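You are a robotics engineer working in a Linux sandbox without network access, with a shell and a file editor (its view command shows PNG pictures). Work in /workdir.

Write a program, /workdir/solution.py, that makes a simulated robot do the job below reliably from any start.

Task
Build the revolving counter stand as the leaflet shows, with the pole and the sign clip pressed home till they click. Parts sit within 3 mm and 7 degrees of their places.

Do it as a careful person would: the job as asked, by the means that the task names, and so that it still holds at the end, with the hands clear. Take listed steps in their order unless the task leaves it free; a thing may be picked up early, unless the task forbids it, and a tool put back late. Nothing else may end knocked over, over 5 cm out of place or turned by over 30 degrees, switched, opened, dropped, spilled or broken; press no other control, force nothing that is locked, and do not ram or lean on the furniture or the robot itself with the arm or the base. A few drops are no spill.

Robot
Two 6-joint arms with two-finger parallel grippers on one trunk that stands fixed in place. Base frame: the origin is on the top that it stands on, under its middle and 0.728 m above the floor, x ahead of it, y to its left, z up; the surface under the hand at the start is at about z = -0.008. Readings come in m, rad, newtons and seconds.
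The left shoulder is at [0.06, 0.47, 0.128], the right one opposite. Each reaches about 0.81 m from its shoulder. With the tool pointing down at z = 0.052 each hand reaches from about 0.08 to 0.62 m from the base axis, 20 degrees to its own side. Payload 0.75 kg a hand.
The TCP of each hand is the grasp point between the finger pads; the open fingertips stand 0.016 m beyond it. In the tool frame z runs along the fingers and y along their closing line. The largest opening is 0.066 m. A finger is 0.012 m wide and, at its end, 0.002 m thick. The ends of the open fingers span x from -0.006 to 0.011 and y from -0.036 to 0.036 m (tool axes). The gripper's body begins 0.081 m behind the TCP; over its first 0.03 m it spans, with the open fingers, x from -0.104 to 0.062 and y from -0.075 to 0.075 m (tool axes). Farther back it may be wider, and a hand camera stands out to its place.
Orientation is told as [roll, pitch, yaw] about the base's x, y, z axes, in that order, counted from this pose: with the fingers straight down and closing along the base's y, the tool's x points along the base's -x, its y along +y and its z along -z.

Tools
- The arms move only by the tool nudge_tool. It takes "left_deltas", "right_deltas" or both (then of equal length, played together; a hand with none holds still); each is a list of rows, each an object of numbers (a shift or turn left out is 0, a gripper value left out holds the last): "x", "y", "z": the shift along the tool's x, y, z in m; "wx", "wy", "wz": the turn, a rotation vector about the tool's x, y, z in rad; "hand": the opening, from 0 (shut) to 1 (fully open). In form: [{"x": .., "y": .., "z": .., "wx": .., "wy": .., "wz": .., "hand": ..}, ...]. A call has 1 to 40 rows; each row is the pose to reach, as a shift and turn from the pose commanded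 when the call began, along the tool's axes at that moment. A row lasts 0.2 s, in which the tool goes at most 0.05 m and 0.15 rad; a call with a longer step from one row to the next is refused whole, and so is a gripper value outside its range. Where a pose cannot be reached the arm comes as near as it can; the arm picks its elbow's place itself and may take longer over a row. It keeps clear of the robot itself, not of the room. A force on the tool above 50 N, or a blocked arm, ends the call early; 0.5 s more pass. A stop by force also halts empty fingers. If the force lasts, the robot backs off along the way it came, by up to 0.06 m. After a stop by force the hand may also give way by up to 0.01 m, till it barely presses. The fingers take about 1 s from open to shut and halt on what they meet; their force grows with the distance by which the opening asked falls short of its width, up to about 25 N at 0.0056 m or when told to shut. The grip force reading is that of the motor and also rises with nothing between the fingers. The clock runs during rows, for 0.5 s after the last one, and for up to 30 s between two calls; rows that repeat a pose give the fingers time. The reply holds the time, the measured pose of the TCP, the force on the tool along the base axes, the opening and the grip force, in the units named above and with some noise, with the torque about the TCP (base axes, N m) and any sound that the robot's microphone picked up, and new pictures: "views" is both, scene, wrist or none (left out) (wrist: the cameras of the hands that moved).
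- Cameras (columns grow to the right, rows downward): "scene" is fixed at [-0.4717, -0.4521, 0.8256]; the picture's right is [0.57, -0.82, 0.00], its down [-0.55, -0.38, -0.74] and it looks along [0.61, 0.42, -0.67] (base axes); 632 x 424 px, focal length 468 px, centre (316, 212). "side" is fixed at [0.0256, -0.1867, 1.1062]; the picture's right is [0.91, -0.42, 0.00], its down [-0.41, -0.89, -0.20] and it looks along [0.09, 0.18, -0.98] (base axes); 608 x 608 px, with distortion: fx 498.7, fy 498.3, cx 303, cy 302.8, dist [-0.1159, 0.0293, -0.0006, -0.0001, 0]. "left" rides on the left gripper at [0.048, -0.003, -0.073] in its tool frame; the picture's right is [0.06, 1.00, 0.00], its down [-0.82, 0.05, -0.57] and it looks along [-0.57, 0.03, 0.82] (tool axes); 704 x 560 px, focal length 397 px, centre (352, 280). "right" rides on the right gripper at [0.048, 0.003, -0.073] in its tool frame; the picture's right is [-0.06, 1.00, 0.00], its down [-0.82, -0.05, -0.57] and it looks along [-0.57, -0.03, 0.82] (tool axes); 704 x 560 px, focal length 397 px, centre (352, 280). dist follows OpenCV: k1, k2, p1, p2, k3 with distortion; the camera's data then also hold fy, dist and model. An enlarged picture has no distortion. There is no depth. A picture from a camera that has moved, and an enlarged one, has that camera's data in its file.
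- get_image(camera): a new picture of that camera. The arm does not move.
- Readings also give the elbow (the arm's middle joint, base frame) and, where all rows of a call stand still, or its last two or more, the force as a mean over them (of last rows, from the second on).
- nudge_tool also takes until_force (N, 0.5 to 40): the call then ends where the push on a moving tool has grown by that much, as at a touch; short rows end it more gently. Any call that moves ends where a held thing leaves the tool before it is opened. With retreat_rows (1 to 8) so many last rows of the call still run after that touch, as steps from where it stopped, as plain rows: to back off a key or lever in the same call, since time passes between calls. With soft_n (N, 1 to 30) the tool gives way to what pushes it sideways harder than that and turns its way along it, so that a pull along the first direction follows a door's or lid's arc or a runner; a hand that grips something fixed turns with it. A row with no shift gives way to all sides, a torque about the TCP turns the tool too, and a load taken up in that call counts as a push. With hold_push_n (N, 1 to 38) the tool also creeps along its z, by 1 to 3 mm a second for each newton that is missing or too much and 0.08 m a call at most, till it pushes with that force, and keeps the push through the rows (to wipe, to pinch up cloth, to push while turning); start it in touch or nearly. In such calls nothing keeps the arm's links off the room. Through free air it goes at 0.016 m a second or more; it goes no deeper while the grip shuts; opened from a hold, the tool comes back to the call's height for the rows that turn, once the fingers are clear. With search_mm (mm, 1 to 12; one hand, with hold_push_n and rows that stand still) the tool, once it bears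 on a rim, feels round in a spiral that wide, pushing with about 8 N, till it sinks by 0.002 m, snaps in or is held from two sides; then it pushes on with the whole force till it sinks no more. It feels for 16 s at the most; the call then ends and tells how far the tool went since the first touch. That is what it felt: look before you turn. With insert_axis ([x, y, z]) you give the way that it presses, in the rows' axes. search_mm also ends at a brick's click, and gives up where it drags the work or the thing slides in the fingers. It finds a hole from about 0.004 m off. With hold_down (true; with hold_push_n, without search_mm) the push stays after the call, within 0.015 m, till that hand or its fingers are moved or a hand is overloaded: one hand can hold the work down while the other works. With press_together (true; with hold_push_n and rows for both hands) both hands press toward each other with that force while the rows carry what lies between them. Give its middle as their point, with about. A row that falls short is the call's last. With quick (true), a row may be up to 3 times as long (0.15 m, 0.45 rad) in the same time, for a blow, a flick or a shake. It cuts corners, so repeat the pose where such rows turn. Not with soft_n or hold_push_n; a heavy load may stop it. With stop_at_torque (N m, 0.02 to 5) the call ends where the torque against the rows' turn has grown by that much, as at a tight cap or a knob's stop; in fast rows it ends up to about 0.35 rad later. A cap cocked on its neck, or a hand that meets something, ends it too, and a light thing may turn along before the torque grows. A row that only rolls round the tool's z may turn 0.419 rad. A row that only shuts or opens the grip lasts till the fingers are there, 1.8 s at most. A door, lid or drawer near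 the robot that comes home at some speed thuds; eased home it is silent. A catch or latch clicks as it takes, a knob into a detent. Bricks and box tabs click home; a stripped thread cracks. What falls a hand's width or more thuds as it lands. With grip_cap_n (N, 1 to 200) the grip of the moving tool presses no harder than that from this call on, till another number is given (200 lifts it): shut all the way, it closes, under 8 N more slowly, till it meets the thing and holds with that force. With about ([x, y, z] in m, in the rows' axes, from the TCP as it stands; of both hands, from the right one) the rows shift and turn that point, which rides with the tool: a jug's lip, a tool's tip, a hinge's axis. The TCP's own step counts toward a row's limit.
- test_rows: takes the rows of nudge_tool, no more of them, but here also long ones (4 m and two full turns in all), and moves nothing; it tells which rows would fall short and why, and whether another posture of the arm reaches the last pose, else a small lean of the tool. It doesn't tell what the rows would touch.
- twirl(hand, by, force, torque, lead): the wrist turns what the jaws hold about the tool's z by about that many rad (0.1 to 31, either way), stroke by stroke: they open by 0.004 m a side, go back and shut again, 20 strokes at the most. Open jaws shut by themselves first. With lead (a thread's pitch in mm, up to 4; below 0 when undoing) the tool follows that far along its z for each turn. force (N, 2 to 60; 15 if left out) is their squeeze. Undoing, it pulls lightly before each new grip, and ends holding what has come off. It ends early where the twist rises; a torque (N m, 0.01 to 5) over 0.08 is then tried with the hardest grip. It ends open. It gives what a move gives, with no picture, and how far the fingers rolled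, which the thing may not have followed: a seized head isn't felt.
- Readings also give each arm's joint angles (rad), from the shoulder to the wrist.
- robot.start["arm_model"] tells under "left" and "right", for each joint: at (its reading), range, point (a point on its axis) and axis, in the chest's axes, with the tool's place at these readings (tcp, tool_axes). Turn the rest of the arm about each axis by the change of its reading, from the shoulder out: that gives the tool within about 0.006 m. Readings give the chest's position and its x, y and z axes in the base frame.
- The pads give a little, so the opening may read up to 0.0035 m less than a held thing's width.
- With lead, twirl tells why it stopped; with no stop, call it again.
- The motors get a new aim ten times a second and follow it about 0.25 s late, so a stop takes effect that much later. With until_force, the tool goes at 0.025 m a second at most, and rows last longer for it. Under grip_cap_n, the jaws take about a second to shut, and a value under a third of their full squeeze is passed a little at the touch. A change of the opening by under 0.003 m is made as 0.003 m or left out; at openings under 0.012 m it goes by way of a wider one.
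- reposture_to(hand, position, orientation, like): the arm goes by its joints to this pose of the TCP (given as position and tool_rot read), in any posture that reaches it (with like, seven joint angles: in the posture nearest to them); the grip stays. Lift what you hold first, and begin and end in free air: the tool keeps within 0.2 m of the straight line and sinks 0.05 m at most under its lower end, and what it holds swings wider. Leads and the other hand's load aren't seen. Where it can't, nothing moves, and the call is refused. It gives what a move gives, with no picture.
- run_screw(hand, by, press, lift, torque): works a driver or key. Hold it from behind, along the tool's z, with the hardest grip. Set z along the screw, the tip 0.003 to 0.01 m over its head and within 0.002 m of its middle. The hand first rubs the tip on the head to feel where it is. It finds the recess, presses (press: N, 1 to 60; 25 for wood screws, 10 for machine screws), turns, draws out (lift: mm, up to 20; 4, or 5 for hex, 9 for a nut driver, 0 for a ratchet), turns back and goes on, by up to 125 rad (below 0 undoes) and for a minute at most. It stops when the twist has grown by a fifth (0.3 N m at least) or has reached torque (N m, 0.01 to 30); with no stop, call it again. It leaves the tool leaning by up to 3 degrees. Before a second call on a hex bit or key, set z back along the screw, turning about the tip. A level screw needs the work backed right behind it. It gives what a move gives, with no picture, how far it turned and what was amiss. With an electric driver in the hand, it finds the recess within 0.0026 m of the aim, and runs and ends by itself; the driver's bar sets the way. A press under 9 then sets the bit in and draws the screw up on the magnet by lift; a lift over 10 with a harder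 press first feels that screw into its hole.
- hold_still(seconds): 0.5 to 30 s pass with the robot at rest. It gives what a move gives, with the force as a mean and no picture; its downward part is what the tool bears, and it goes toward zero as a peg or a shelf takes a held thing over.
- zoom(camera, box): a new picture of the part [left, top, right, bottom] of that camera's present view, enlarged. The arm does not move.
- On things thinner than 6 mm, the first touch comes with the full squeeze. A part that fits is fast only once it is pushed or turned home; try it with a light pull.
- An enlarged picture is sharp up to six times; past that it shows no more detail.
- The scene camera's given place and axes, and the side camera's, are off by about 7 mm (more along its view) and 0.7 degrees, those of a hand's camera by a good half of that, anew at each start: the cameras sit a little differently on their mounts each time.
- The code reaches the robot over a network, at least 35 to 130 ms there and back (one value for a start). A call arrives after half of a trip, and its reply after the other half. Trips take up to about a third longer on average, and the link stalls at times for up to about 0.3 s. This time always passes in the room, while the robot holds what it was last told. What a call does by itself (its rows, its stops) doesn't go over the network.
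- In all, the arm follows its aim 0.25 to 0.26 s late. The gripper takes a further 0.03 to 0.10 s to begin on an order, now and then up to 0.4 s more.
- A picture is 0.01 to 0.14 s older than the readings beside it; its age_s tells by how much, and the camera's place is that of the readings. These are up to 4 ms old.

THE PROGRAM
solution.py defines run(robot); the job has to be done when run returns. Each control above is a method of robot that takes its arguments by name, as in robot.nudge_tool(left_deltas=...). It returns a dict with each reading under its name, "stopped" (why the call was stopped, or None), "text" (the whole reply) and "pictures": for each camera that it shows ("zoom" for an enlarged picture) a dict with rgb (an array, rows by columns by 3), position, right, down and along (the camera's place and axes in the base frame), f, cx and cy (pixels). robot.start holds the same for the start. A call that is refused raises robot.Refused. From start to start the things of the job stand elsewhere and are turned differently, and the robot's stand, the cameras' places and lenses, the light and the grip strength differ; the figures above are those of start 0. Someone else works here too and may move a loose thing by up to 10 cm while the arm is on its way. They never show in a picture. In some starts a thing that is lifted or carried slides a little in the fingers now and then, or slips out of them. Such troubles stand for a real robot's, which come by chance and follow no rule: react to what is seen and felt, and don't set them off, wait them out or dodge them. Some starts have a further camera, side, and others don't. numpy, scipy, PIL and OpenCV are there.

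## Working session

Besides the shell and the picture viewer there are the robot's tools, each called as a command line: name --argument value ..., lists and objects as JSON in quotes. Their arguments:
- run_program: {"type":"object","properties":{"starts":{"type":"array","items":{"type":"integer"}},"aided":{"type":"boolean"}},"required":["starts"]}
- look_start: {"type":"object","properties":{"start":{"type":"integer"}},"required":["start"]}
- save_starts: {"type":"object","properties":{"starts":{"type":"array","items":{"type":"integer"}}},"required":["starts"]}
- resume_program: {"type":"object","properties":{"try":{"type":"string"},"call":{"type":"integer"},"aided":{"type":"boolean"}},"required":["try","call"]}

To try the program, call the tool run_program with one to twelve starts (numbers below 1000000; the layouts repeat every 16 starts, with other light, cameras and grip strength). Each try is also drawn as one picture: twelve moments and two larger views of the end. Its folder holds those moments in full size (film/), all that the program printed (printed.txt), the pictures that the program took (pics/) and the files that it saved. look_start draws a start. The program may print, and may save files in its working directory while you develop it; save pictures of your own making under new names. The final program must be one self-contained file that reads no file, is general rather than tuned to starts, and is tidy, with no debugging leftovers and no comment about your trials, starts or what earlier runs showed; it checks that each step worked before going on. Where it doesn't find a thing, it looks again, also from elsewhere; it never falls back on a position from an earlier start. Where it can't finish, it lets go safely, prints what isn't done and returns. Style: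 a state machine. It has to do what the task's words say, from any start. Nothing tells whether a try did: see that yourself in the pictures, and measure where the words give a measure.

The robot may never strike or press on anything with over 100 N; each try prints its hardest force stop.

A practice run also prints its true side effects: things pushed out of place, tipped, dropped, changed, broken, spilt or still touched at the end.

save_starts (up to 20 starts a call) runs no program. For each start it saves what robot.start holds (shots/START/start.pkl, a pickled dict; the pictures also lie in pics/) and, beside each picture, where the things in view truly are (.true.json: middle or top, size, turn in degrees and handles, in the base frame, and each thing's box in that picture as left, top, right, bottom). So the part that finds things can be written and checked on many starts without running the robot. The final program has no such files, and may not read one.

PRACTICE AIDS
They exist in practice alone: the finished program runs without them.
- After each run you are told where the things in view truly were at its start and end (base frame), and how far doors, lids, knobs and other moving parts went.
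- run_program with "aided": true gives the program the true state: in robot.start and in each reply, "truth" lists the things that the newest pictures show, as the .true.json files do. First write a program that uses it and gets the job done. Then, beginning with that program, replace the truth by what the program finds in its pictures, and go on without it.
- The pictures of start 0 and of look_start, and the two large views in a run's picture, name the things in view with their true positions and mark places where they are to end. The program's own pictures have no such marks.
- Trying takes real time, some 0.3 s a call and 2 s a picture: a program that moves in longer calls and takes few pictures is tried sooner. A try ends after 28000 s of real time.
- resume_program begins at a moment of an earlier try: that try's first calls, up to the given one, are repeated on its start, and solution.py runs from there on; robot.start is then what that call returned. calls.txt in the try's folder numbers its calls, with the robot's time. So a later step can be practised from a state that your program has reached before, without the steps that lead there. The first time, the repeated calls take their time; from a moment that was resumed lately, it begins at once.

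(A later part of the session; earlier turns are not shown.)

```bash
cd /workdir/dev; wc -l src/*.py; cat src/s70_job.py
```

```text
  106 src/s00_head.py
  128 src/s10_shape.py
  150 src/s20_parts.py
  210 src/s30_vision.py
   81 src/s40_chain.py
  125 src/s50_belief.py
  217 src/s55_arm.py
   81 src/s60_plan.py
  310 src/s65_scene.py
   64 src/s68_grips.py
  475 src/s70_job.py
 1947 total


# ---------------------------------------------------------------- the job

COUNTS = {FOOT: 1, BLOCK: 1, RING: 1, HUB: 1, HOOK: 4, CLIP: 1, CARD: 1}
STEPS = (POLE, RING, HUB, HOOK, HOOK, HOOK, HOOK, CLIP, CARD)
OVERVIEWS = ((0.21, 75, 0, -14), (0.27, 80, 0, 0), (0.29, 55, -55, 0), (0.30, 60, 85, 0), (0.33, 75, 0, 16))
FURTHER_VIEWS = ((0.23, 95, 0, -24), (0.23, 45, 0, -24), (0.34, 90, -40, -8), (0.36, 62, 0, -14), (0.26, 30, 40, -5),
                 (0.36, 75, 60, -10), (0.40, 72, -70, 0))
ROUGH = gauge(np.eye(3), 1.2, 1.5)
PATIENCE = 10


class Job:
    """The state machine: each state is a method that does one thing, checks it and returns the next state."""

    def __init__(self, robot):
        self.link = Link(robot)
        self.scene, self.random = Scene(self.link), np.random.default_rng(2)
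        self.fitted, self.views, self.tried, self.setbacks, self.searches = [], [], [], 0, 0
        self.arm = self.part = self.method = self.grip = self.base = self.seat = None
        self.origin = self.clear = self.offset = None

    def run(self):
        state = self.rise
        while state:
            try:
                state = state()
            except (Setback, np.linalg.LinAlgError) as setback:
                print("Setback:", setback)
                self.setbacks += 1
                state = (self.recover if self.setbacks < PATIENCE else
                         self.give_up if self.setbacks < PATIENCE + 3 else None)
        undone = [kind.name for kind in STEPS[len(self.fitted):]]
        print("Not fitted: " + ", ".join(undone) if undone else "The stand is built.")

    @property
    def scale(self):
        return self.scene.belief.scale

    # moving about

    def go(self, arm, posture, opening=None):
        space = self.scene.space(arm, max(arm.opening, opening or 0))
        arm.travel(space.route(arm.posture, posture, self.random), opening)

    def overview(self, arm, radius, bearing, swing, tilt):
        """A posture high over the table; the angles count in degrees toward the robot's middle."""
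        inward = -np.sign(arm.chain.shoulder[1]) * DEG
        position = arm.chain.shoulder * [1, 1, 0] + radius * flat(bearing * inward) + EZ * (UNSEEN_HEIGHT + 0.055)
        return arm.reach(frame(tool_axes((bearing + swing) * inward, tilt * DEG), position))

    def park(self, arm):
        posture = self.overview(arm, 0.2, 50, 0, 0)
        if np.abs(posture - arm.posture).max() > 0.15:
            self.go(arm, posture, None if arm.held else FULL_OPENING)

    def hovering(self, tool):
        """Where the hand looks from before it goes to a grip, and where it withdraws to."""
        return shifted(tool, -tool[:3, 2] * self.method.hover + EZ * 0.012)

    def opening(self):
        return min(self.method.width * self.scale + 2 * self.method.gap, FULL_OPENING)

    # planning

    def awkwardness(self, arm, space, poses):
        """A cost of going through tool poses; endless where one is out of reach or too near to something."""
        postures = [arm.chain.solve(pose) for pose in poses]
        if any(posture is None for posture in postures):
            return np.inf
        slack, clearance = min(map(arm.chain.slack, postures)), space.clearance(postures).min()
        if slack < 0.02 or clearance < 0:
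            return np.inf
        return 0.3 * (postures[0][3] ** 2 + postures[0][5] ** 2) + 0.05 / slack + 0.01 / (clearance + 0.003)

    def choose_grip(self, arm):
        """The cost of the least awkward grip, and its tool pose in the part's frame."""
        part, method = self.part, self.method
        skip = part.lineage() + (self.fitted if part.parent is self.base else [])
        space, options = self.scene.space(arm, self.opening(), skip, 0.015), []
        for rank, tilt in enumerate(method.tilts):
            for turn in symmetries(part.kind):
                grip = method.grip(self.scale, turn, tilt)
                tool = part.pose @ grip
                failures = sum(np.allclose(grip[:3, :3], other[:3, :3], atol=0.3) for other in self.tried)
                options.append((rank + 0.7 * failures + self.awkwardness(arm, space, [tool, self.hovering(tool)]), grip))
        return min(options, key=lambda option: option[0])

    def facing(self, arm):
        """The heading from the stand to an arm."""
        return heading(arm.chain.shoulder - self.base.pose[:3, 3])

    def hooks(self):
        return [thing for thing in self.fitted if thing.kind is HOOK]

    def free_pockets(self):
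        taken = [heading(hook.local[:3, 0]) for hook in self.hooks()]
        return [turn for turn in symmetries(HUB) if all(abs(wrap(turn - other)) > 0.7 for other in taken)]

    def hub_turn(self):
        """The least turn of the hub that makes a free pocket face the arm; forward where that is as good."""
        yaw = heading(self.base.pose[:3, 0])
        return min((wrap(self.facing(self.arm) - yaw - turn) for turn in self.free_pockets()),
                   key=lambda angle: abs(angle - 0.5))

    def choose_seat(self):
        """The part's pose on its base that suits the way it is held; hub and clip are lined up for what follows."""
        scene, arm, kind, base = self.scene, self.arm, self.part.kind, self.base.pose
        yaw = heading(base[:3, 0])
        if kind is HOOK:
            turns = self.free_pockets()
        elif kind is HUB:
            turns = symmetries(kind) + self.facing(scene.arms[1]) - yaw
        elif kind is CLIP:
            turns = symmetries(HUB) + heading(scene.of(HUB)[0].pose[:3, 0]) - yaw
        else:
            turns = symmetries(kind)
        space, options = scene.space(arm, self.opening(), self.base.lineage() + self.fitted), []
        for turn in turns:
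            seat = upright((0, 0, 0), turn) @ upright(self.method.seat * self.scale)
            tool = base @ seat @ inv(self.part.local)
            options.append((self.awkwardness(arm, space, [tool, shifted(tool, EZ * (self.travel() + 0.03))]), seat))
        cost, seat = min(options, key=lambda option: option[0])
        if cost == np.inf:
            raise Setback(f"the place of the {kind.name} is out of reach")
        return seat

    # the held part and its seat

    def tip(self):
        """Where the part's leading point is."""
        return apply(self.part.pose, self.method.tip * self.scale)

    def travel(self):
        return self.method.travel * self.scale

    def mouth(self):
        """Where the part's leading point enters its base."""
        return apply(self.base.pose @ self.seat, self.method.tip * self.scale + EZ * self.travel())

    def height(self):
        """How high the part's leading point stands over its place."""
        return (self.tip() - self.mouth()) @ self.base.pose[:3, 2] + self.travel()

    def aim(self, height):
        """The tool pose that holds the part so high over its seat, the part's tip on the tool, and the tolerances."""
        seat = self.base.pose @ self.seat
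        return (seat @ upright(self.offset + EZ * height) @ inv(self.part.local),
                apply(self.part.local, self.method.tip * self.scale),
                gauge(seat[:3, :3], self.method.shift, self.method.turn))

    def pivot(self):
        """The point between the fingers about which a held part can turn."""
        return FINGERTIP - EZ * self.method.bite

    def hold(self):
        """Take the part to ride with the tool, squared and centred by the fingers."""
        arm, part, pivot = self.arm, self.part, self.pivot()
        local = inv(arm.pose) @ part.pose
        normal = local[:3, :3] @ self.grip[:3, 1]
        if part.kind.period == 0:
            normal = unit(EY - local[:3, 2] * local[1, 2])
        local = frame(turn_onto(normal, EY), pivot) @ shifted(local, -pivot)
        local[1, 3] -= apply(local, apply(self.grip, pivot))[1]
        lever, free = local[:3, 3] - pivot, np.diag([1, 0, 1, 0, 1, 0])
        doubt = free @ carried_spread(self.scene.belief.doubt(part, arm), -lever) @ free
        part.attach(arm, local, carried_spread(doubt + spread((0.7, 0.2, 0.7), (0.4, 0.6, 0.5)), lever),
                    carried_spread(spread((1, 0.1, 1), (0.3, 2, 0.3)), lever))
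        arm.held = part

    def in_hand(self):
        """Whether the part is still held; finds out how it has slid and turned between the fingers."""
        arm, part, pivot = self.arm, self.part, self.pivot()
        if arm.opening < 0.5 * self.method.width - 0.003:
            return False
        down = -arm.pose[2, :3] * [1, 0, 1]
        slides, turns = (range(-8, 72, 8), [0]) if part.kind is POLE else ((0, 7, -7, 14), (0, 12, -12, 24, -24, 36))
        poses = [frame(rot(EY * turn * DEG), pivot + down * slide * MM) @ shifted(part.local, -pivot)
                 for slide in slides for turn in turns if slide or turn]
        return bool(self.scene.look(arm.camera, [part], elsewhere=poses))

    def mind_part(self):
        if not self.in_hand():
            raise Setback(f"the {self.part.kind.name} is not seen in the hand")

    def watch(self):
        """Look at the held part and at its base in one picture."""
        scene, part, base = self.scene, self.part, self.base
        part.loosen(0.1)
        for node in base.lineage():
            node.loosen(0.15)
        seen = scene.look(self.arm.camera, [base, part], self.mouth(), 0.095 if base.kind is FOOT else 0.05)
        if base not in seen and not scene.look(self.arm.camera, [base], stirs=(1, 3, 8)):
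            base.lineage()[-1].lost = True
            raise Setback(f"the {base.kind.name} is not where it was")
        if part not in seen:
            self.mind_part()
        if part.kind is CARD:
            self.watch_card()

    def watch_card(self):
        """The hand sees the card edge-on; the fixed camera shows how it stands along the slot."""
        scene = self.scene
        scene.look(scene.onlooker, scene.of(HUB) + [self.base, self.part], self.mouth(), 0.1, stirs=(0, 1), least=0.6)

    def descend(self, height):
        """Lower the part in small steps that press lightly at most; tells whether it got down to the height."""
        stalls = 0
        while self.height() > height and stalls < 2:
            before = self.height()
            self.arm.nudge(*self.aim(before - 0.004), free=False)
            stalls = stalls + 1 if before - self.height() < 0.0012 else 0
        return self.height() <= height

    def look_at_part(self):
        """Look at the part from near by, before it is gripped."""
        part = self.part
        if part not in self.scene.look(self.arm.camera, part.lineage()[::-1]):
            part.lost = True
            raise Setback(f"the {part.kind.name} is not where it was")

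    # the states: looking over the table

    def rise(self):
        for arm in self.scene.arms:
            arm.synchronise()
            raised = arm.posture
            while arm.chain.pose(raised)[2, 3] < UNSEEN_HEIGHT + 0.055:
                raised[1] -= 0.02
            arm.travel([raised])
        self.views = [(arm, view) for arm in self.scene.arms[::-1] for view in OVERVIEWS]
        return self.scan

    def scan(self):
        scene = self.scene
        arm, view = self.views.pop(0)
        self.park(scene.other(arm))
        self.go(arm, self.overview(arm, *view), FULL_OPENING)
        scene.take_stock(arm.camera, COUNTS)
        if scene.leaflet and not self.missing():
            self.views = []
        return self.choose

    def missing(self):
        """The kind of thing that the next step needs and that is not found, if any."""
        kind = STEPS[len(self.fitted)]
        if not self.scene.of(FOOT):
            return FOOT
        return None if any(thing not in self.fitted for thing in self.scene.of(kind)) else kind

    def find(self):
        scene, kind = self.scene, self.missing()
        self.searches += 1
        if self.searches > PATIENCE:
            print(f"The {kind.name} is not to be found.")
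            return self.give_up
        arms = scene.arms[::-1] if kind in RIGHT_HANDED else scene.arms
        self.views = [(arm, view) for views in (OVERVIEWS, FURTHER_VIEWS) for arm in arms if not arm.held
                      for view in views]
        return self.scan

    def choose(self):
        scene = self.scene
        if len(self.fitted) == len(STEPS):
            return self.finish
        if self.views:
            return self.scan
        if not scene.leaflet:
            scene.place_leaflet()
        if self.missing():
            return self.find
        if self.arm and self.arm.held:
            self.park(scene.other(self.arm))
            return self.carry
        kind = STEPS[len(self.fitted)]
        self.method, self.base = METHODS[kind], scene.of(METHODS[kind].base)[0]
        self.part = max((thing for thing in scene.of(kind) if thing not in self.fitted),
                        key=lambda each: (each.parent is self.base, each.pose[1, 3]))
        for self.arm in scene.arms[::-1] if kind in RIGHT_HANDED else scene.arms:
            self.park(scene.other(self.arm))
            cost, self.grip = self.choose_grip(self.arm)
            if cost < np.inf:
                askew = kind is HOOK and self.hooks() and abs(self.hub_turn()) > 30 * DEG
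                return self.turn_hub if askew and self.part.parent is not self.base else self.approach
        raise Setback(f"the {kind.name} is out of reach")

    # the states: fitting one part

    def turn_hub(self):
        """Push a fitted hook round with the shut fingers, till a free pocket faces the arm."""
        scene, arm, hub = self.scene, self.arm, self.base
        angle, facing, radius = self.hub_turn(), self.facing(arm), 0.075 * self.scale
        hook = min(self.hooks(), key=lambda each: abs(wrap(heading(each.pose[:3, 0]) + angle / 3 - facing)))
        behind = np.sign(angle) / radius

        def pusher(bearing, lift=0.0):
            axes = tool_axes(facing + np.pi, 20 * DEG)
            tip = hub.pose[:3, 3] + radius * flat(bearing) + EZ * (HUB_HEIGHT * MM * self.scale + lift)
            return frame(axes, tip - axes @ FINGERTIP)

        self.go(arm, arm.reach(pusher(heading(hook.pose[:3, 0]) - 0.024 * behind, 0.045)), 0.0)
        scene.look(arm.camera, [hub] + self.hooks())
        start, angle = heading(hook.pose[:3, 0]), self.hub_turn()
        arm.glide(pusher(start - 0.024 * behind))
        bearings = np.linspace(start - 0.024 * behind, start + angle - 0.009 * behind, 3 + int(abs(angle) / 0.11))
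        arm.follow([arm.reach(pusher(bearing)) for bearing in bearings[1:]])
        arm.follow([arm.reach(pusher(bearings[-1] - 0.008 * behind, lift)) for lift in (0.004, 0.025, 0.045)])
        hub.local = stepped(hub.local, np.r_[0, 0, 0, EZ * angle])
        hub.loosen(2)
        view = arm.camera.picture()
        turns = [stepped(hub.local, np.r_[0, 0, 0, EZ * turn * DEG]) for turn in (20, -20, 40, -40)]
        if not (scene.sight(arm.camera, view, hub, elsewhere=turns) and scene.sight(arm.camera, view, hook)):
            raise Setback("the hub has not turned as it should")
        return self.choose

    def approach(self):
        self.tried.append(self.grip)
        self.go(self.arm, self.arm.reach(self.hovering(self.part.pose @ self.grip)), self.opening())
        self.look_at_part()
        return self.grasp

    def grasp(self):
        arm, part = self.arm, self.part
        tool = part.pose @ self.grip
        arm.glide(shifted(tool, -tool[:3, 2] * 0.018))
        self.look_at_part()
        tool = part.pose @ self.grip
        arm.glide(tool, 0.007)
        arm.settle(tool, FINGERTIP, ROUGH, 5)
        arm.fingers(0.0)
        if abs(arm.opening + 0.001 - self.method.width * self.scale) > 0.003:
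            raise Setback(f"the fingers missed the {part.kind.name}")
        if part.parent is self.base:
            self.clear = self.mouth()[2] + 0.02
        else:
            self.clear, self.seat = self.tip()[2] + 0.05, None
            self.origin = part.parent, part.local, 4 * part.slack, part.slack
        self.hold()
        self.link.clicked = False
        return self.lift

    def lift(self):
        """Draw the part straight up till it is clear of what it stood in."""
        for _ in range(4):
            rise = self.clear - self.tip()[2]
            if rise < 0.008:
                return self.choose
            self.arm.glide(shifted(self.arm.pose, EZ * rise), 0.008)
            self.mind_part()
        raise Setback(f"the {self.part.kind.name} does not come free")

    def carry(self):
        arm = self.arm
        self.seat, self.offset = self.choose_seat(), np.zeros(3)
        self.go(arm, arm.reach(self.aim(self.travel() + 0.028)[0]))
        self.clear = self.mouth()[2] + 0.025
        self.mind_part()
        self.watch()
        arm.glide(self.aim(self.travel() + 0.008)[0], 0.007)
        return self.enter

    def enter(self):
        """Put the part's tip into the mouth; where it meets the rim, try a little aside, in a widening spiral."""
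        arm, mouth = self.arm, self.travel()
        self.link.clicked = False
        for attempt in range(10):
            self.watch()
            self.offset = self.method.probe * np.sqrt(max(attempt - 1, 0)) * flat(1.6 + 2.4 * attempt + self.setbacks)
            arm.settle(*self.aim(mouth + 0.003))
            if self.descend(mouth - min(0.01, 0.5 * mouth)):
                return self.lower
            arm.nudge(*self.aim(mouth + 0.005))
        raise Setback(f"the {self.part.kind.name} does not go in")

    def lower(self):
        while self.height() > 0.025:
            before = self.height()
            self.arm.glide(self.aim(before - 0.014)[0], 0.005, free=False)
            if before - self.height() < 0.007:
                break
        self.descend(-0.003)
        if self.link.clicked and self.method.clicks:
            return self.release
        self.mind_part()
        if self.height() > (0.01 if self.method.clicks else 0.004):
            raise Setback(f"the {self.part.kind.name} is stuck on its way")
        return self.press if self.method.clicks else self.release

    def press(self):
        """Press ever harder till the part clicks."""
        for push in (8, 14, 20, 26, 32, 38, 44, 50):
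            try:
                self.arm.nudge(*self.aim(self.height() - 0.002), push=push, free=False)
            except Setback as stop:
                print("While pressing,", stop)
            if self.link.clicked:
                return self.release
        raise Setback(f"the {self.part.kind.name} does not click")

    def release(self):
        arm, part = self.arm, self.part
        arm.send([arm.motors + arm.lag(arm.motors, np.zeros(6))])
        arm.fingers(self.opening())
        arm.held = None
        revolving = spread(0, (0, 0, 3 if part.kind is HUB else 0))
        part.attach(self.base, self.seat, self.method.play, self.method.play / 9 + revolving)
        for node in self.base.lineage():
            node.loosen(0.5)
        arm.glide(self.hovering(arm.pose))
        return self.check

    def check(self):
        """See that the part sits in its place; a part that is not is gripped anew by the states that follow."""
        scene, part, name = self.scene, self.part, self.part.kind.name
        higher = [shifted(self.seat, EZ * height) for height in np.arange(0.004, self.travel() + 0.003, 0.004)]
        view = self.arm.camera.picture()
        scene.sight(self.arm.camera, view, self.base)
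        seen = (scene.sight(self.arm.camera, view, part, elsewhere=higher)
                or scene.look(scene.onlooker, part.lineage()[::-1], self.mouth(), 0.15, least=0.65).count(part))
        if part.kind is CARD:
            self.watch_card()
        if not (self.method.clicks and self.link.clicked):
            part.lost = not seen
            if not seen:
                raise Setback(f"the {name} is not seen in its place")
            if self.method.clicks:
                raise Setback(f"the {name} has not clicked")
            if np.abs(gap(part.local, self.seat)[:3]).max() > 0.0017 + 0.0003 * self.setbacks:
                raise Setback(f"the {name} does not sit right")
        self.fitted.append(part)
        self.tried, self.setbacks = [], 0
        return self.choose

    # the states: setbacks and the end

    def recover(self):
        """Find out what has become of the part, and get the hand clear."""
        scene, arm, part = self.scene, self.arm, self.part
        if not arm or self.views:
            return self.choose if self.views or scene.paper else self.rise
        if arm.held:
            if self.method.clicks and self.link.clicked:
                return self.release
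            if self.in_hand():
                return self.lift
            if self.seat is not None and np.linalg.norm((self.tip() - self.mouth())[:2]) < 0.012:
                return self.release
            where, arm.held = part.pose[:3, 3], None
            part.attach(*self.origin)
            part.lost = np.linalg.norm((part.pose[:3, 3] - where)[:2]) > 0.03
        if scene.space(arm, arm.opening).clearance(arm.posture) < 0.012 or arm.pose[2, 3] < 0.05:
            arm.fingers(max(arm.opening, self.opening()))
            arm.glide(self.hovering(arm.pose))
        return self.choose

    def give_up(self):
        """Put a held part back where it came from."""
        arm, part = self.arm, self.part
        if arm and arm.held:
            self.lift()
            (self.base, self.seat, _, _), self.offset = self.origin, np.zeros(3)
            self.go(arm, arm.reach(self.aim(0.045)[0]))
            arm.settle(*self.aim(0.035))
            self.descend(-0.002)
            self.release()
        return self.finish

    def finish(self):
        for arm in self.scene.arms:
            self.park(arm)


def run(robot):
    Job(robot).run()
```

```bash
cd /workdir/dev; cat src/s00_head.py src/s10_shape.py src/s20_parts.py
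```

```text
"""Build the revolving counter stand: pole, bearing ring, hub, four hooks, sign clip and sign card."""

import cv2
import numpy as np
from scipy.spatial.transform import Rotation

MM = 0.001
DEG = np.pi / 180
EX, EY, EZ = np.eye(3)
TOOL_DOWN = np.diag([-1.0, 1.0, -1.0])


# ---------------------------------------------------------------- geometry

def unit(v):
    return v / (np.linalg.norm(v, axis=-1, keepdims=True) + 1e-12)


def rot(vector):
    return cv2.Rodrigues(np.asarray(vector, float))[0]


def rotvec(matrix):
    return Rotation.from_matrix(matrix).as_rotvec()


def frame(rotation=None, position=(0, 0, 0)):
    pose = np.eye(4)
    if rotation is not None:
        pose[:3, :3] = rotation
    pose[:3, 3] = position
    return pose


def upright(position, yaw=0.0):
    return frame(rot(EZ * yaw), position)


def inv(pose):
    return frame(pose[:3, :3].T, -pose[:3, :3].T @ pose[:3, 3])


def apply(pose, points):
    return np.asarray(points) @ pose[:3, :3].T + pose[:3, 3]


def shifted(pose, shift):
    return frame(pose[:3, :3], pose[:3, 3] + shift)


def stepped(pose, step):
    """The pose shifted by step[:3] and turned about its own origin by step[3:], both in the parent's axes."""
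    return frame(rot(step[3:6]) @ pose[:3, :3], pose[:3, 3] + step[:3])


def gap(pose, origin):
    """The step that takes origin to pose."""
    return np.r_[pose[:3, 3] - origin[:3, 3], rotvec(pose[:3, :3] @ origin[:3, :3].T)]


def wrap(angle, period=2 * np.pi):
    return (angle + period / 2) % period - period / 2


def heading(vector):
    return float(np.arctan2(vector[1], vector[0]))


def flat(angle):
    return np.array([np.cos(angle), np.sin(angle), 0.0])


def angle_between(a, b):
    return float(np.arctan2(np.linalg.norm(np.cross(a, b)), np.dot(a, b)))


def turn_onto(a, b):
    """The smallest rotation that takes direction a to direction b."""
    return rot(unit(np.cross(a, b)) * angle_between(a, b))


def tool_axes(azimuth, tilt):
    """Fingers closing level, pointing down and leaning by tilt toward the azimuth."""
    return rot(EZ * azimuth) @ rot(-EY * tilt) @ TOOL_DOWN


def spread(shift, turn):
    """A covariance of a step from its standard deviations in millimetres and degrees."""
    return np.diag(np.r_[np.ones(3) * shift * MM, np.ones(3) * turn * DEG] ** 2)


def turned_spread(cov, rotation):
    both = np.kron(np.eye(2), rotation)
    return both @ cov @ both.T


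def carried_spread(cov, offset):
    """The covariance of the step at an offset from the point that it is given for."""
    lever = np.eye(6)
    lever[:3, 3:] = np.cross(np.eye(3), offset).T
    return lever @ cov @ lever.T


def gauge(axes, shift, turn):
    """The matrix that measures a step in units of tolerances, given in millimetres and degrees along the axes."""
    return np.kron(np.eye(2), axes.T) / np.r_[np.ones(3) * shift * MM, np.ones(3) * turn * DEG][:, None]


# ---------------------------------------------------------------- shapes as edge models

PLAIN, RED, WHITE, DARK, YELLOW, WOOD, METAL = range(7)


class Shape:
    """Sampled edges with rounded corners, and the convex solids that can hide them. Built in millimetres."""

    def __init__(self):
        self.samples = np.zeros((0, 16))
        self.solids, self.screens = [], []

    def add(self, centres, tangent, first, second, radius, side, colour, weight):
        block = np.zeros((len(centres), 16))
        block[:, 0:3], block[:, 3:6], block[:, 6:9], block[:, 9:12] = centres * MM, tangent, first, second
        block[:, 12:] = radius * MM, side, colour, weight
        self.samples = np.vstack([self.samples, block])

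    @staticmethod
    def stations(a, b, pitch):
        a, b = np.array(a, float), np.array(b, float)
        count = max(2, int(np.linalg.norm(b - a) / pitch))
        return a + np.outer((np.arange(count) + 0.5) / count, b - a), unit(b - a)

    def edge(self, a, b, first, second, fillet, colour, pitch=2.0, weight=1.0):
        """A straight edge between two faces with the given outward normals."""
        centres, tangent = self.stations(a, b, pitch)
        centres = centres - fillet * (first + second) / (1 + first @ second)
        self.add(centres, tangent, first, second, fillet, 0, colour, weight)

    def circle(self, radius, z, first, second, fillet, colour, count=36, weight=1.0):
        """A round edge about z between two faces whose normals are given as (outward, upward)."""
        angle = (np.arange(count) + 0.5) * 2 * np.pi / count
        out = np.c_[np.cos(angle), np.sin(angle), np.zeros(count)]
        first, second = unit(out * first[0] + EZ * first[1]), unit(out * second[0] + EZ * second[1])
        centres = out * radius + EZ * z - fillet * (first + second) / (1 + first[0] @ second[0])
        self.add(centres, np.cross(EZ, out), first, second, fillet, 0, colour, weight)

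    def rod(self, a, b, radius, colour, pitch=2.0, weight=1.0):
        centres, tangent = self.stations(a, b, pitch)
        for side in (-1, 1):
            self.add(centres, tangent, 0, 0, radius, side, colour, weight)
        self.prism(a, b, radius)

    def prism(self, a, b, radius):
        a, b = np.array(a, float), np.array(b, float)
        axis = unit(b - a)
        across = unit(np.cross(axis, [0.3, 0.9, 0.1]))
        normals = np.array([rot(axis * k * np.pi / 6) @ across for k in range(12)])
        offsets = np.r_[normals @ a + radius * 0.96 - 0.15, axis @ b - 0.25, -axis @ a - 0.25]
        self.solids.append((np.vstack([normals, axis, -axis]), offsets * MM))

    def block(self, low, high, inset=0.0):
        self.solids.append((np.vstack([np.eye(3), -np.eye(3)]), (np.r_[high, -np.array(low, float)] - inset) * MM))

    def box(self, low, high, fillet, colour, pitch=2.0, skip=(), weight=1.0):
        """A box; skip names faces, as (axis, sign), whose edges do not show."""
        bounds = {-1: np.array(low, float), 1: np.array(high, float)}
        for k in range(3):
            i, j = (k + 1) % 3, (k + 2) % 3
            for si in (-1, 1):
                for sj in (-1, 1):
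                    if (i, si) in skip or (j, sj) in skip:
                        continue
                    a = np.zeros(3)
                    a[i], a[j] = bounds[si][i], bounds[sj][j]
                    b = a.copy()
                    a[k], b[k] = low[k] + fillet, high[k] - fillet
                    if b[k] - a[k] > 2.0:
                        self.edge(a, b, np.eye(3)[i] * si, np.eye(3)[j] * sj, fillet, colour, pitch, weight)
        self.block(low, high, 0.2 + 0.35 * fillet)

    def mouth(self, low, high, z, fillet, colour, pitch=2.0):
        """The rim of a rectangular hole in a face that looks up."""
        (x0, y0), (x1, y1) = low, high
        for a, b, inward in (((x0, y0 + 1), (x0, y1 - 1), EX), ((x1, y0 + 1), (x1, y1 - 1), -EX),
                             ((x0 + 1, y0), (x1 - 1, y0), EY), ((x0 + 1, y1), (x1 - 1, y1), -EY)):
            self.edge((*a, z), (*b, z), EZ, inward, fillet, colour, pitch)

    def join(self, other, pose=np.eye(4)):
        """Add another shape at a pose whose position is in metres at nominal size."""
        block = other.samples.copy()
        block[:, 0:3] = apply(pose, block[:, 0:3])
        for k in (3, 6, 9):
            block[:, k:k + 3] = block[:, k:k + 3] @ pose[:3, :3].T
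        self.samples = np.vstack([self.samples, block])
        self.solids += moved_solids(other.solids, pose)
        return self

    def outline(self, eye):
        """Points, tangents and outward normals of the edges seen from eye, which are on, and which are rims."""
        s = self.samples
        centre, tangent, first, second, radius, side = s[:, :3], s[:, 3:6], s[:, 6:9], s[:, 9:12], s[:, 12], s[:, 13]
        ray = centre - eye
        square = ray - tangent * np.sum(ray * tangent, 1, keepdims=True)
        sine = np.minimum(radius / (np.linalg.norm(square, axis=1) + 1e-9), 0.9)[:, None]
        square = unit(square)
        across = np.cross(tangent, square)
        sign = np.where(side != 0, side, np.sign(np.sum(across * (first + second), 1)))[:, None]
        grazing = sign * across * np.sqrt(1 - sine ** 2) - sine * square
        facing = np.c_[-np.sum(first * square, 1), -np.sum(second * square, 1)]
        rim = (side != 0) | (facing.min(1) < 0.08)
        on = ((side != 0) | (facing.max(1) > 0.02)) & (np.abs(np.sum(unit(ray) * tangent, 1)) < 0.985)
        normal = np.where(rim[:, None], grazing, unit(first + second))
        return centre + normal * radius[:, None], tangent, normal, on, rim


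def moved_solids(solids, pose, scale=1.0):
    result = []
    for normals, offsets in solids:
        normals = normals @ pose[:3, :3].T
        result.append((normals, offsets * scale + normals @ pose[:3, 3]))
    return result


def hidden(points, eye, solids):
    """Which points have one of the convex solids between them and the eye."""
    result = np.zeros(len(points), bool)
    for normals, offsets in solids:
        room = offsets - points @ normals.T
        rate = (eye - points) @ normals.T
        reach = room / np.where(np.abs(rate) < 1e-12, 1e-12, rate)
        enter = np.where(rate < 0, reach, 0).max(1)
        leave = np.where(rate >= 0, reach, 1).min(1)
        result |= np.maximum(enter, 0) < np.minimum(leave, 1)
    return result


# ---------------------------------------------------------------- the parts, in millimetres at nominal size

UP, DOWN, OUT, IN = (0, 1), (0, -1), (1, 0), (-1, 0)
BOSS_TOP, SPIGOT, SHOULDER, POLE_TOP = 50.0, 32.0, 170.0, 250.0
RING_HEIGHT, HUB_HEIGHT, POCKET, TANG = 12.0, 26.0, 21.2, 17.8
CLIP_BORE, SLOT_FLOOR, CLIP_TOP, CARD_HEIGHT = 16.0, 22.4, 37.2, 65.8


def foot_shape():
    shape = Shape()
    shape.circle(85, 11, (0.2, 1), OUT, 2, DARK, 72)
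    shape.circle(85, 0, DOWN, OUT, 0, DARK, 72)
    shape.prism((0, 0, 0), (0, 0, 11), 85)
    shape.circle(8.6, BOSS_TOP, UP, IN, 0, PLAIN, 48)
    shape.circle(17.2, BOSS_TOP, UP, OUT, 1.2, PLAIN, 36, 0.6)
    shape.circle(17.3, 28, OUT, (0.3, 1), 0, PLAIN, 36, 0.4)
    shape.rod((0, 0, 28), (0, 0, BOSS_TOP), 17.2, PLAIN)
    return shape


def pole_shape():
    shape = Shape()
    shape.rod((0, 0, 2.5), (0, 0, SPIGOT), 8, METAL)
    shape.rod((0, 0, SPIGOT), (0, 0, SHOULDER), 10, PLAIN, 5, 0.5)
    shape.rod((0, 0, SHOULDER), (0, 0, POLE_TOP - 2.5), 7, PLAIN, 3, 0.7)
    shape.circle(8, 2.2, (1, -0.8), OUT, 0, METAL, 36)
    shape.circle(10, SPIGOT, DOWN, OUT, 0, METAL, 36, 0.5)
    shape.circle(10, SHOULDER, UP, OUT, 0, PLAIN, 36)
    shape.circle(5.2, POLE_TOP, UP, (1, 0.6), 0, PLAIN, 36)
    return shape


def ring_shape():
    shape = Shape()
    shape.circle(16, RING_HEIGHT, UP, OUT, 0, WHITE)
    shape.circle(16, 0, DOWN, OUT, 0, WHITE)
    shape.circle(7.45, RING_HEIGHT, UP, IN, 0, WHITE, 24)
    shape.rod((0, 0, 0), (0, 0, RING_HEIGHT), 16, WHITE)
    return shape


def hub_shape():
    shape, pocket = Shape(), Shape()
    shape.circle(7.45, HUB_HEIGHT, UP, IN, 0, RED, 24)
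    shape.prism((0, 0, 0), (0, 0, HUB_HEIGHT), 15)
    pocket.box((12, -10.4, 0), (28.5, 10.4, HUB_HEIGHT), 0.75, RED, skip=[(0, -1)])
    pocket.mouth((16.8, -7.43), (25.55, 7.43), HUB_HEIGHT, 0.75, RED)
    for k in range(4):
        shape.join(pocket, upright((0, 0, 0), k * np.pi / 2))
    return shape


def hook_shape():
    shape, cap = Shape(), Shape()
    bend, tip = np.array([79, 0, 9.4]), np.array([90.2, 0, 19.4])
    shape.box((-7.05, -9, 0), (7.05, 9, 18), 1.5, DARK)
    shape.box((-3.95, -6.95, -TANG), (3.95, 6.95, 0), 0.9, DARK, skip=[(2, 1)])
    shape.rod((8, 0, 9.4), bend - 2 * EX, 2.22, WHITE, 3)
    shape.rod(bend + 2 * unit(tip - bend), tip, 2.22, WHITE, 1.5)
    cap.circle(2.22, 0, UP, OUT, 0, WHITE, 12)
    return shape.join(cap, frame(turn_onto(EZ, tip - bend), tip * MM))


def clip_shape():
    shape = Shape()
    shape.circle(12.42, 20.3, UP, OUT, 1.5, RED)
    shape.circle(12.42, 0, DOWN, OUT, 0, RED)
    shape.circle(8.3, 0, DOWN, (-1, -1), 0, RED)
    shape.rod((0, 0, 0), (0, 0, 20.3), 12.42, RED)
    shape.box((-22, -5.5, 19.6), (22, 5.5, CLIP_TOP), 0.8, RED, skip=[(2, 1)])
    shape.solids.pop()
    shape.block((-22, -5.5, 19.6), (22, 5.5, SLOT_FLOOR), 0.45)
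    for low, high in ((1.52, 5.5), (-5.5, -1.52)):
        cheek = Shape()
        cheek.box((-22, low, SLOT_FLOOR), (22, high, CLIP_TOP), 0.8, RED, skip=[(2, -1)])
        cheek.samples = cheek.samples[(np.abs(cheek.samples[:, 5]) < 0.5) | (np.abs(cheek.samples[:, 1]) < 3.5 * MM)]
        shape.join(cheek)
    return shape


def card_shape():
    shape = Shape()
    shape.box((-55, -1.26, 0), (55, 1.26, CARD_HEIGHT), 0.1, YELLOW, 3)
    for side in (-1, 1):
        shape.edge((-53, side * 1.26, 58), (53, side * 1.26, 58), EY * side, EY * side, 0, YELLOW, 3)
        for z, face in ((0, -EZ), (CARD_HEIGHT, EZ)):
            shape.edge((side * 55, -0.6, z), (side * 55, 0.6, z), EX * side, face, 0, YELLOW, 0.25, 1.5)
    return shape


def block_shape():
    shape = Shape()
    shape.box((-24, -24, 0), (24, 24, 35), 0.8, WOOD)
    return shape


def finger_shape(opening):
    """The edges of both fingers that the hand's own camera sees against the room, and the fingers' bulk."""
    shape = Shape()
    for side in (-1, 1):
        inner = opening / MM / 2 + 0.15

        def corner(near, outer, back):
            return np.array([8.38 + 0.205 * back if near else -1.52 - 0.352 * back,
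                             side * (inner + (1.84 + 0.425 * back if outer else 0.095 * back)), 16 - back])

        faces = np.array([[0, -side, -0.095], [0, side, 0.425], [1, 0, 0.205], [-1, 0, 0.352], [0, 0, 1]])
        inward, outward, near, far, _ = unit(faces)
        shape.edge(corner(1, 1, 0.5), corner(1, 1, 30), near, outward, 0, DARK, 1)
        shape.edge(corner(0, 0, 0.5), corner(0, 0, 40), far, inward, 0, DARK, 1.5)
        shape.edge(corner(0, 0, 0), corner(1, 0, 0), EZ, inward, 0, DARK, 0.7)
        shape.screens.append((faces, (np.sum(faces * [corner(0, 0, 0), corner(0, 1, 0), corner(1, 0, 0),
                                                      corner(0, 0, 0), corner(0, 0, 0)], 1) + 0.8) * MM))
        carrier = Shape()
        carrier.block((-25, min(side * (inner + 9), side * (inner + 75)), -90),
                      (19, max(side * (inner + 9), side * (inner + 75)), -38))
        carrier.block((-104, min(0, side * 75), -200), (62, max(0, side * 75), -84))
        shape.screens += carrier.solids
    return shape


class Kind:
    """What is known of one sort of thing.

    paint, mark: the colour to look for, and the point in the middle of that colour
    period: the turn about its z after which it looks the same, 0 for any turn
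    bulk: rounded boxes that enclose it, as (centre, half sizes, radius)
    """

    def __init__(self, name, shape, paint, mark, period, bulk):
        self.name, self.shape, self.paint, self.mark, self.period = name, shape, paint, np.array(mark) * MM, period
        self.bulk = [(np.array(centre) * MM, np.array(half) * MM, radius * MM) for centre, half, radius in bulk]
        self.size = np.linalg.norm(np.ptp(shape.samples[:, :3], axis=0))


FOOT = Kind("foot", foot_shape(), DARK, (0, 0, 18), 0,
            [((0, 0, 0), (72, 30, 0), 14), ((0, 0, 0), (30, 72, 0), 14), ((0, 0, 0), (55, 55, 0), 14),
             ((0, 0, 12), (25, 25, 0), 14), ((0, 0, 30), (0, 0, 8), 19)])
POLE = Kind("pole", pole_shape(), PLAIN, (0, 0, 125), 0, [((0, 0, 125), (0, 0, 116), 10)])
RING = Kind("bearing ring", ring_shape(), WHITE, (0, 0, 9), 0, [((0, 0, 6), (9, 9, 0), 7)])
HUB = Kind("hub", hub_shape(), RED, (0, 0, 18), np.pi / 2,
           [((0, 0, 13), (25, 7, 9), 4), ((0, 0, 13), (7, 25, 9), 4)])
HOOK = Kind("hook", hook_shape(), WHITE, (49, 0, 10), 2 * np.pi,
            [((0, 0, 0), (3, 5, 14), 4), ((43, 0, 9.4), (36, 0, 0), 3), ((85, 0, 15), (3, 0, 3), 4)])
CLIP = Kind("sign clip", clip_shape(), RED, (0, 0, 24), np.pi,
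            [((0, 0, 10), (5, 5, 3), 8), ((0, 0, 28), (18, 1, 5), 5)])
CARD = Kind("sign card", card_shape(), YELLOW, (0, 0, 36), np.pi, [((0, 0, 33), (53, 0, 31), 2.5)])
BLOCK = Kind("pole's block", block_shape(), WOOD, (0, 0, 27), np.pi / 2, [((0, 0, 17), (23, 23, 17), 2)])
```

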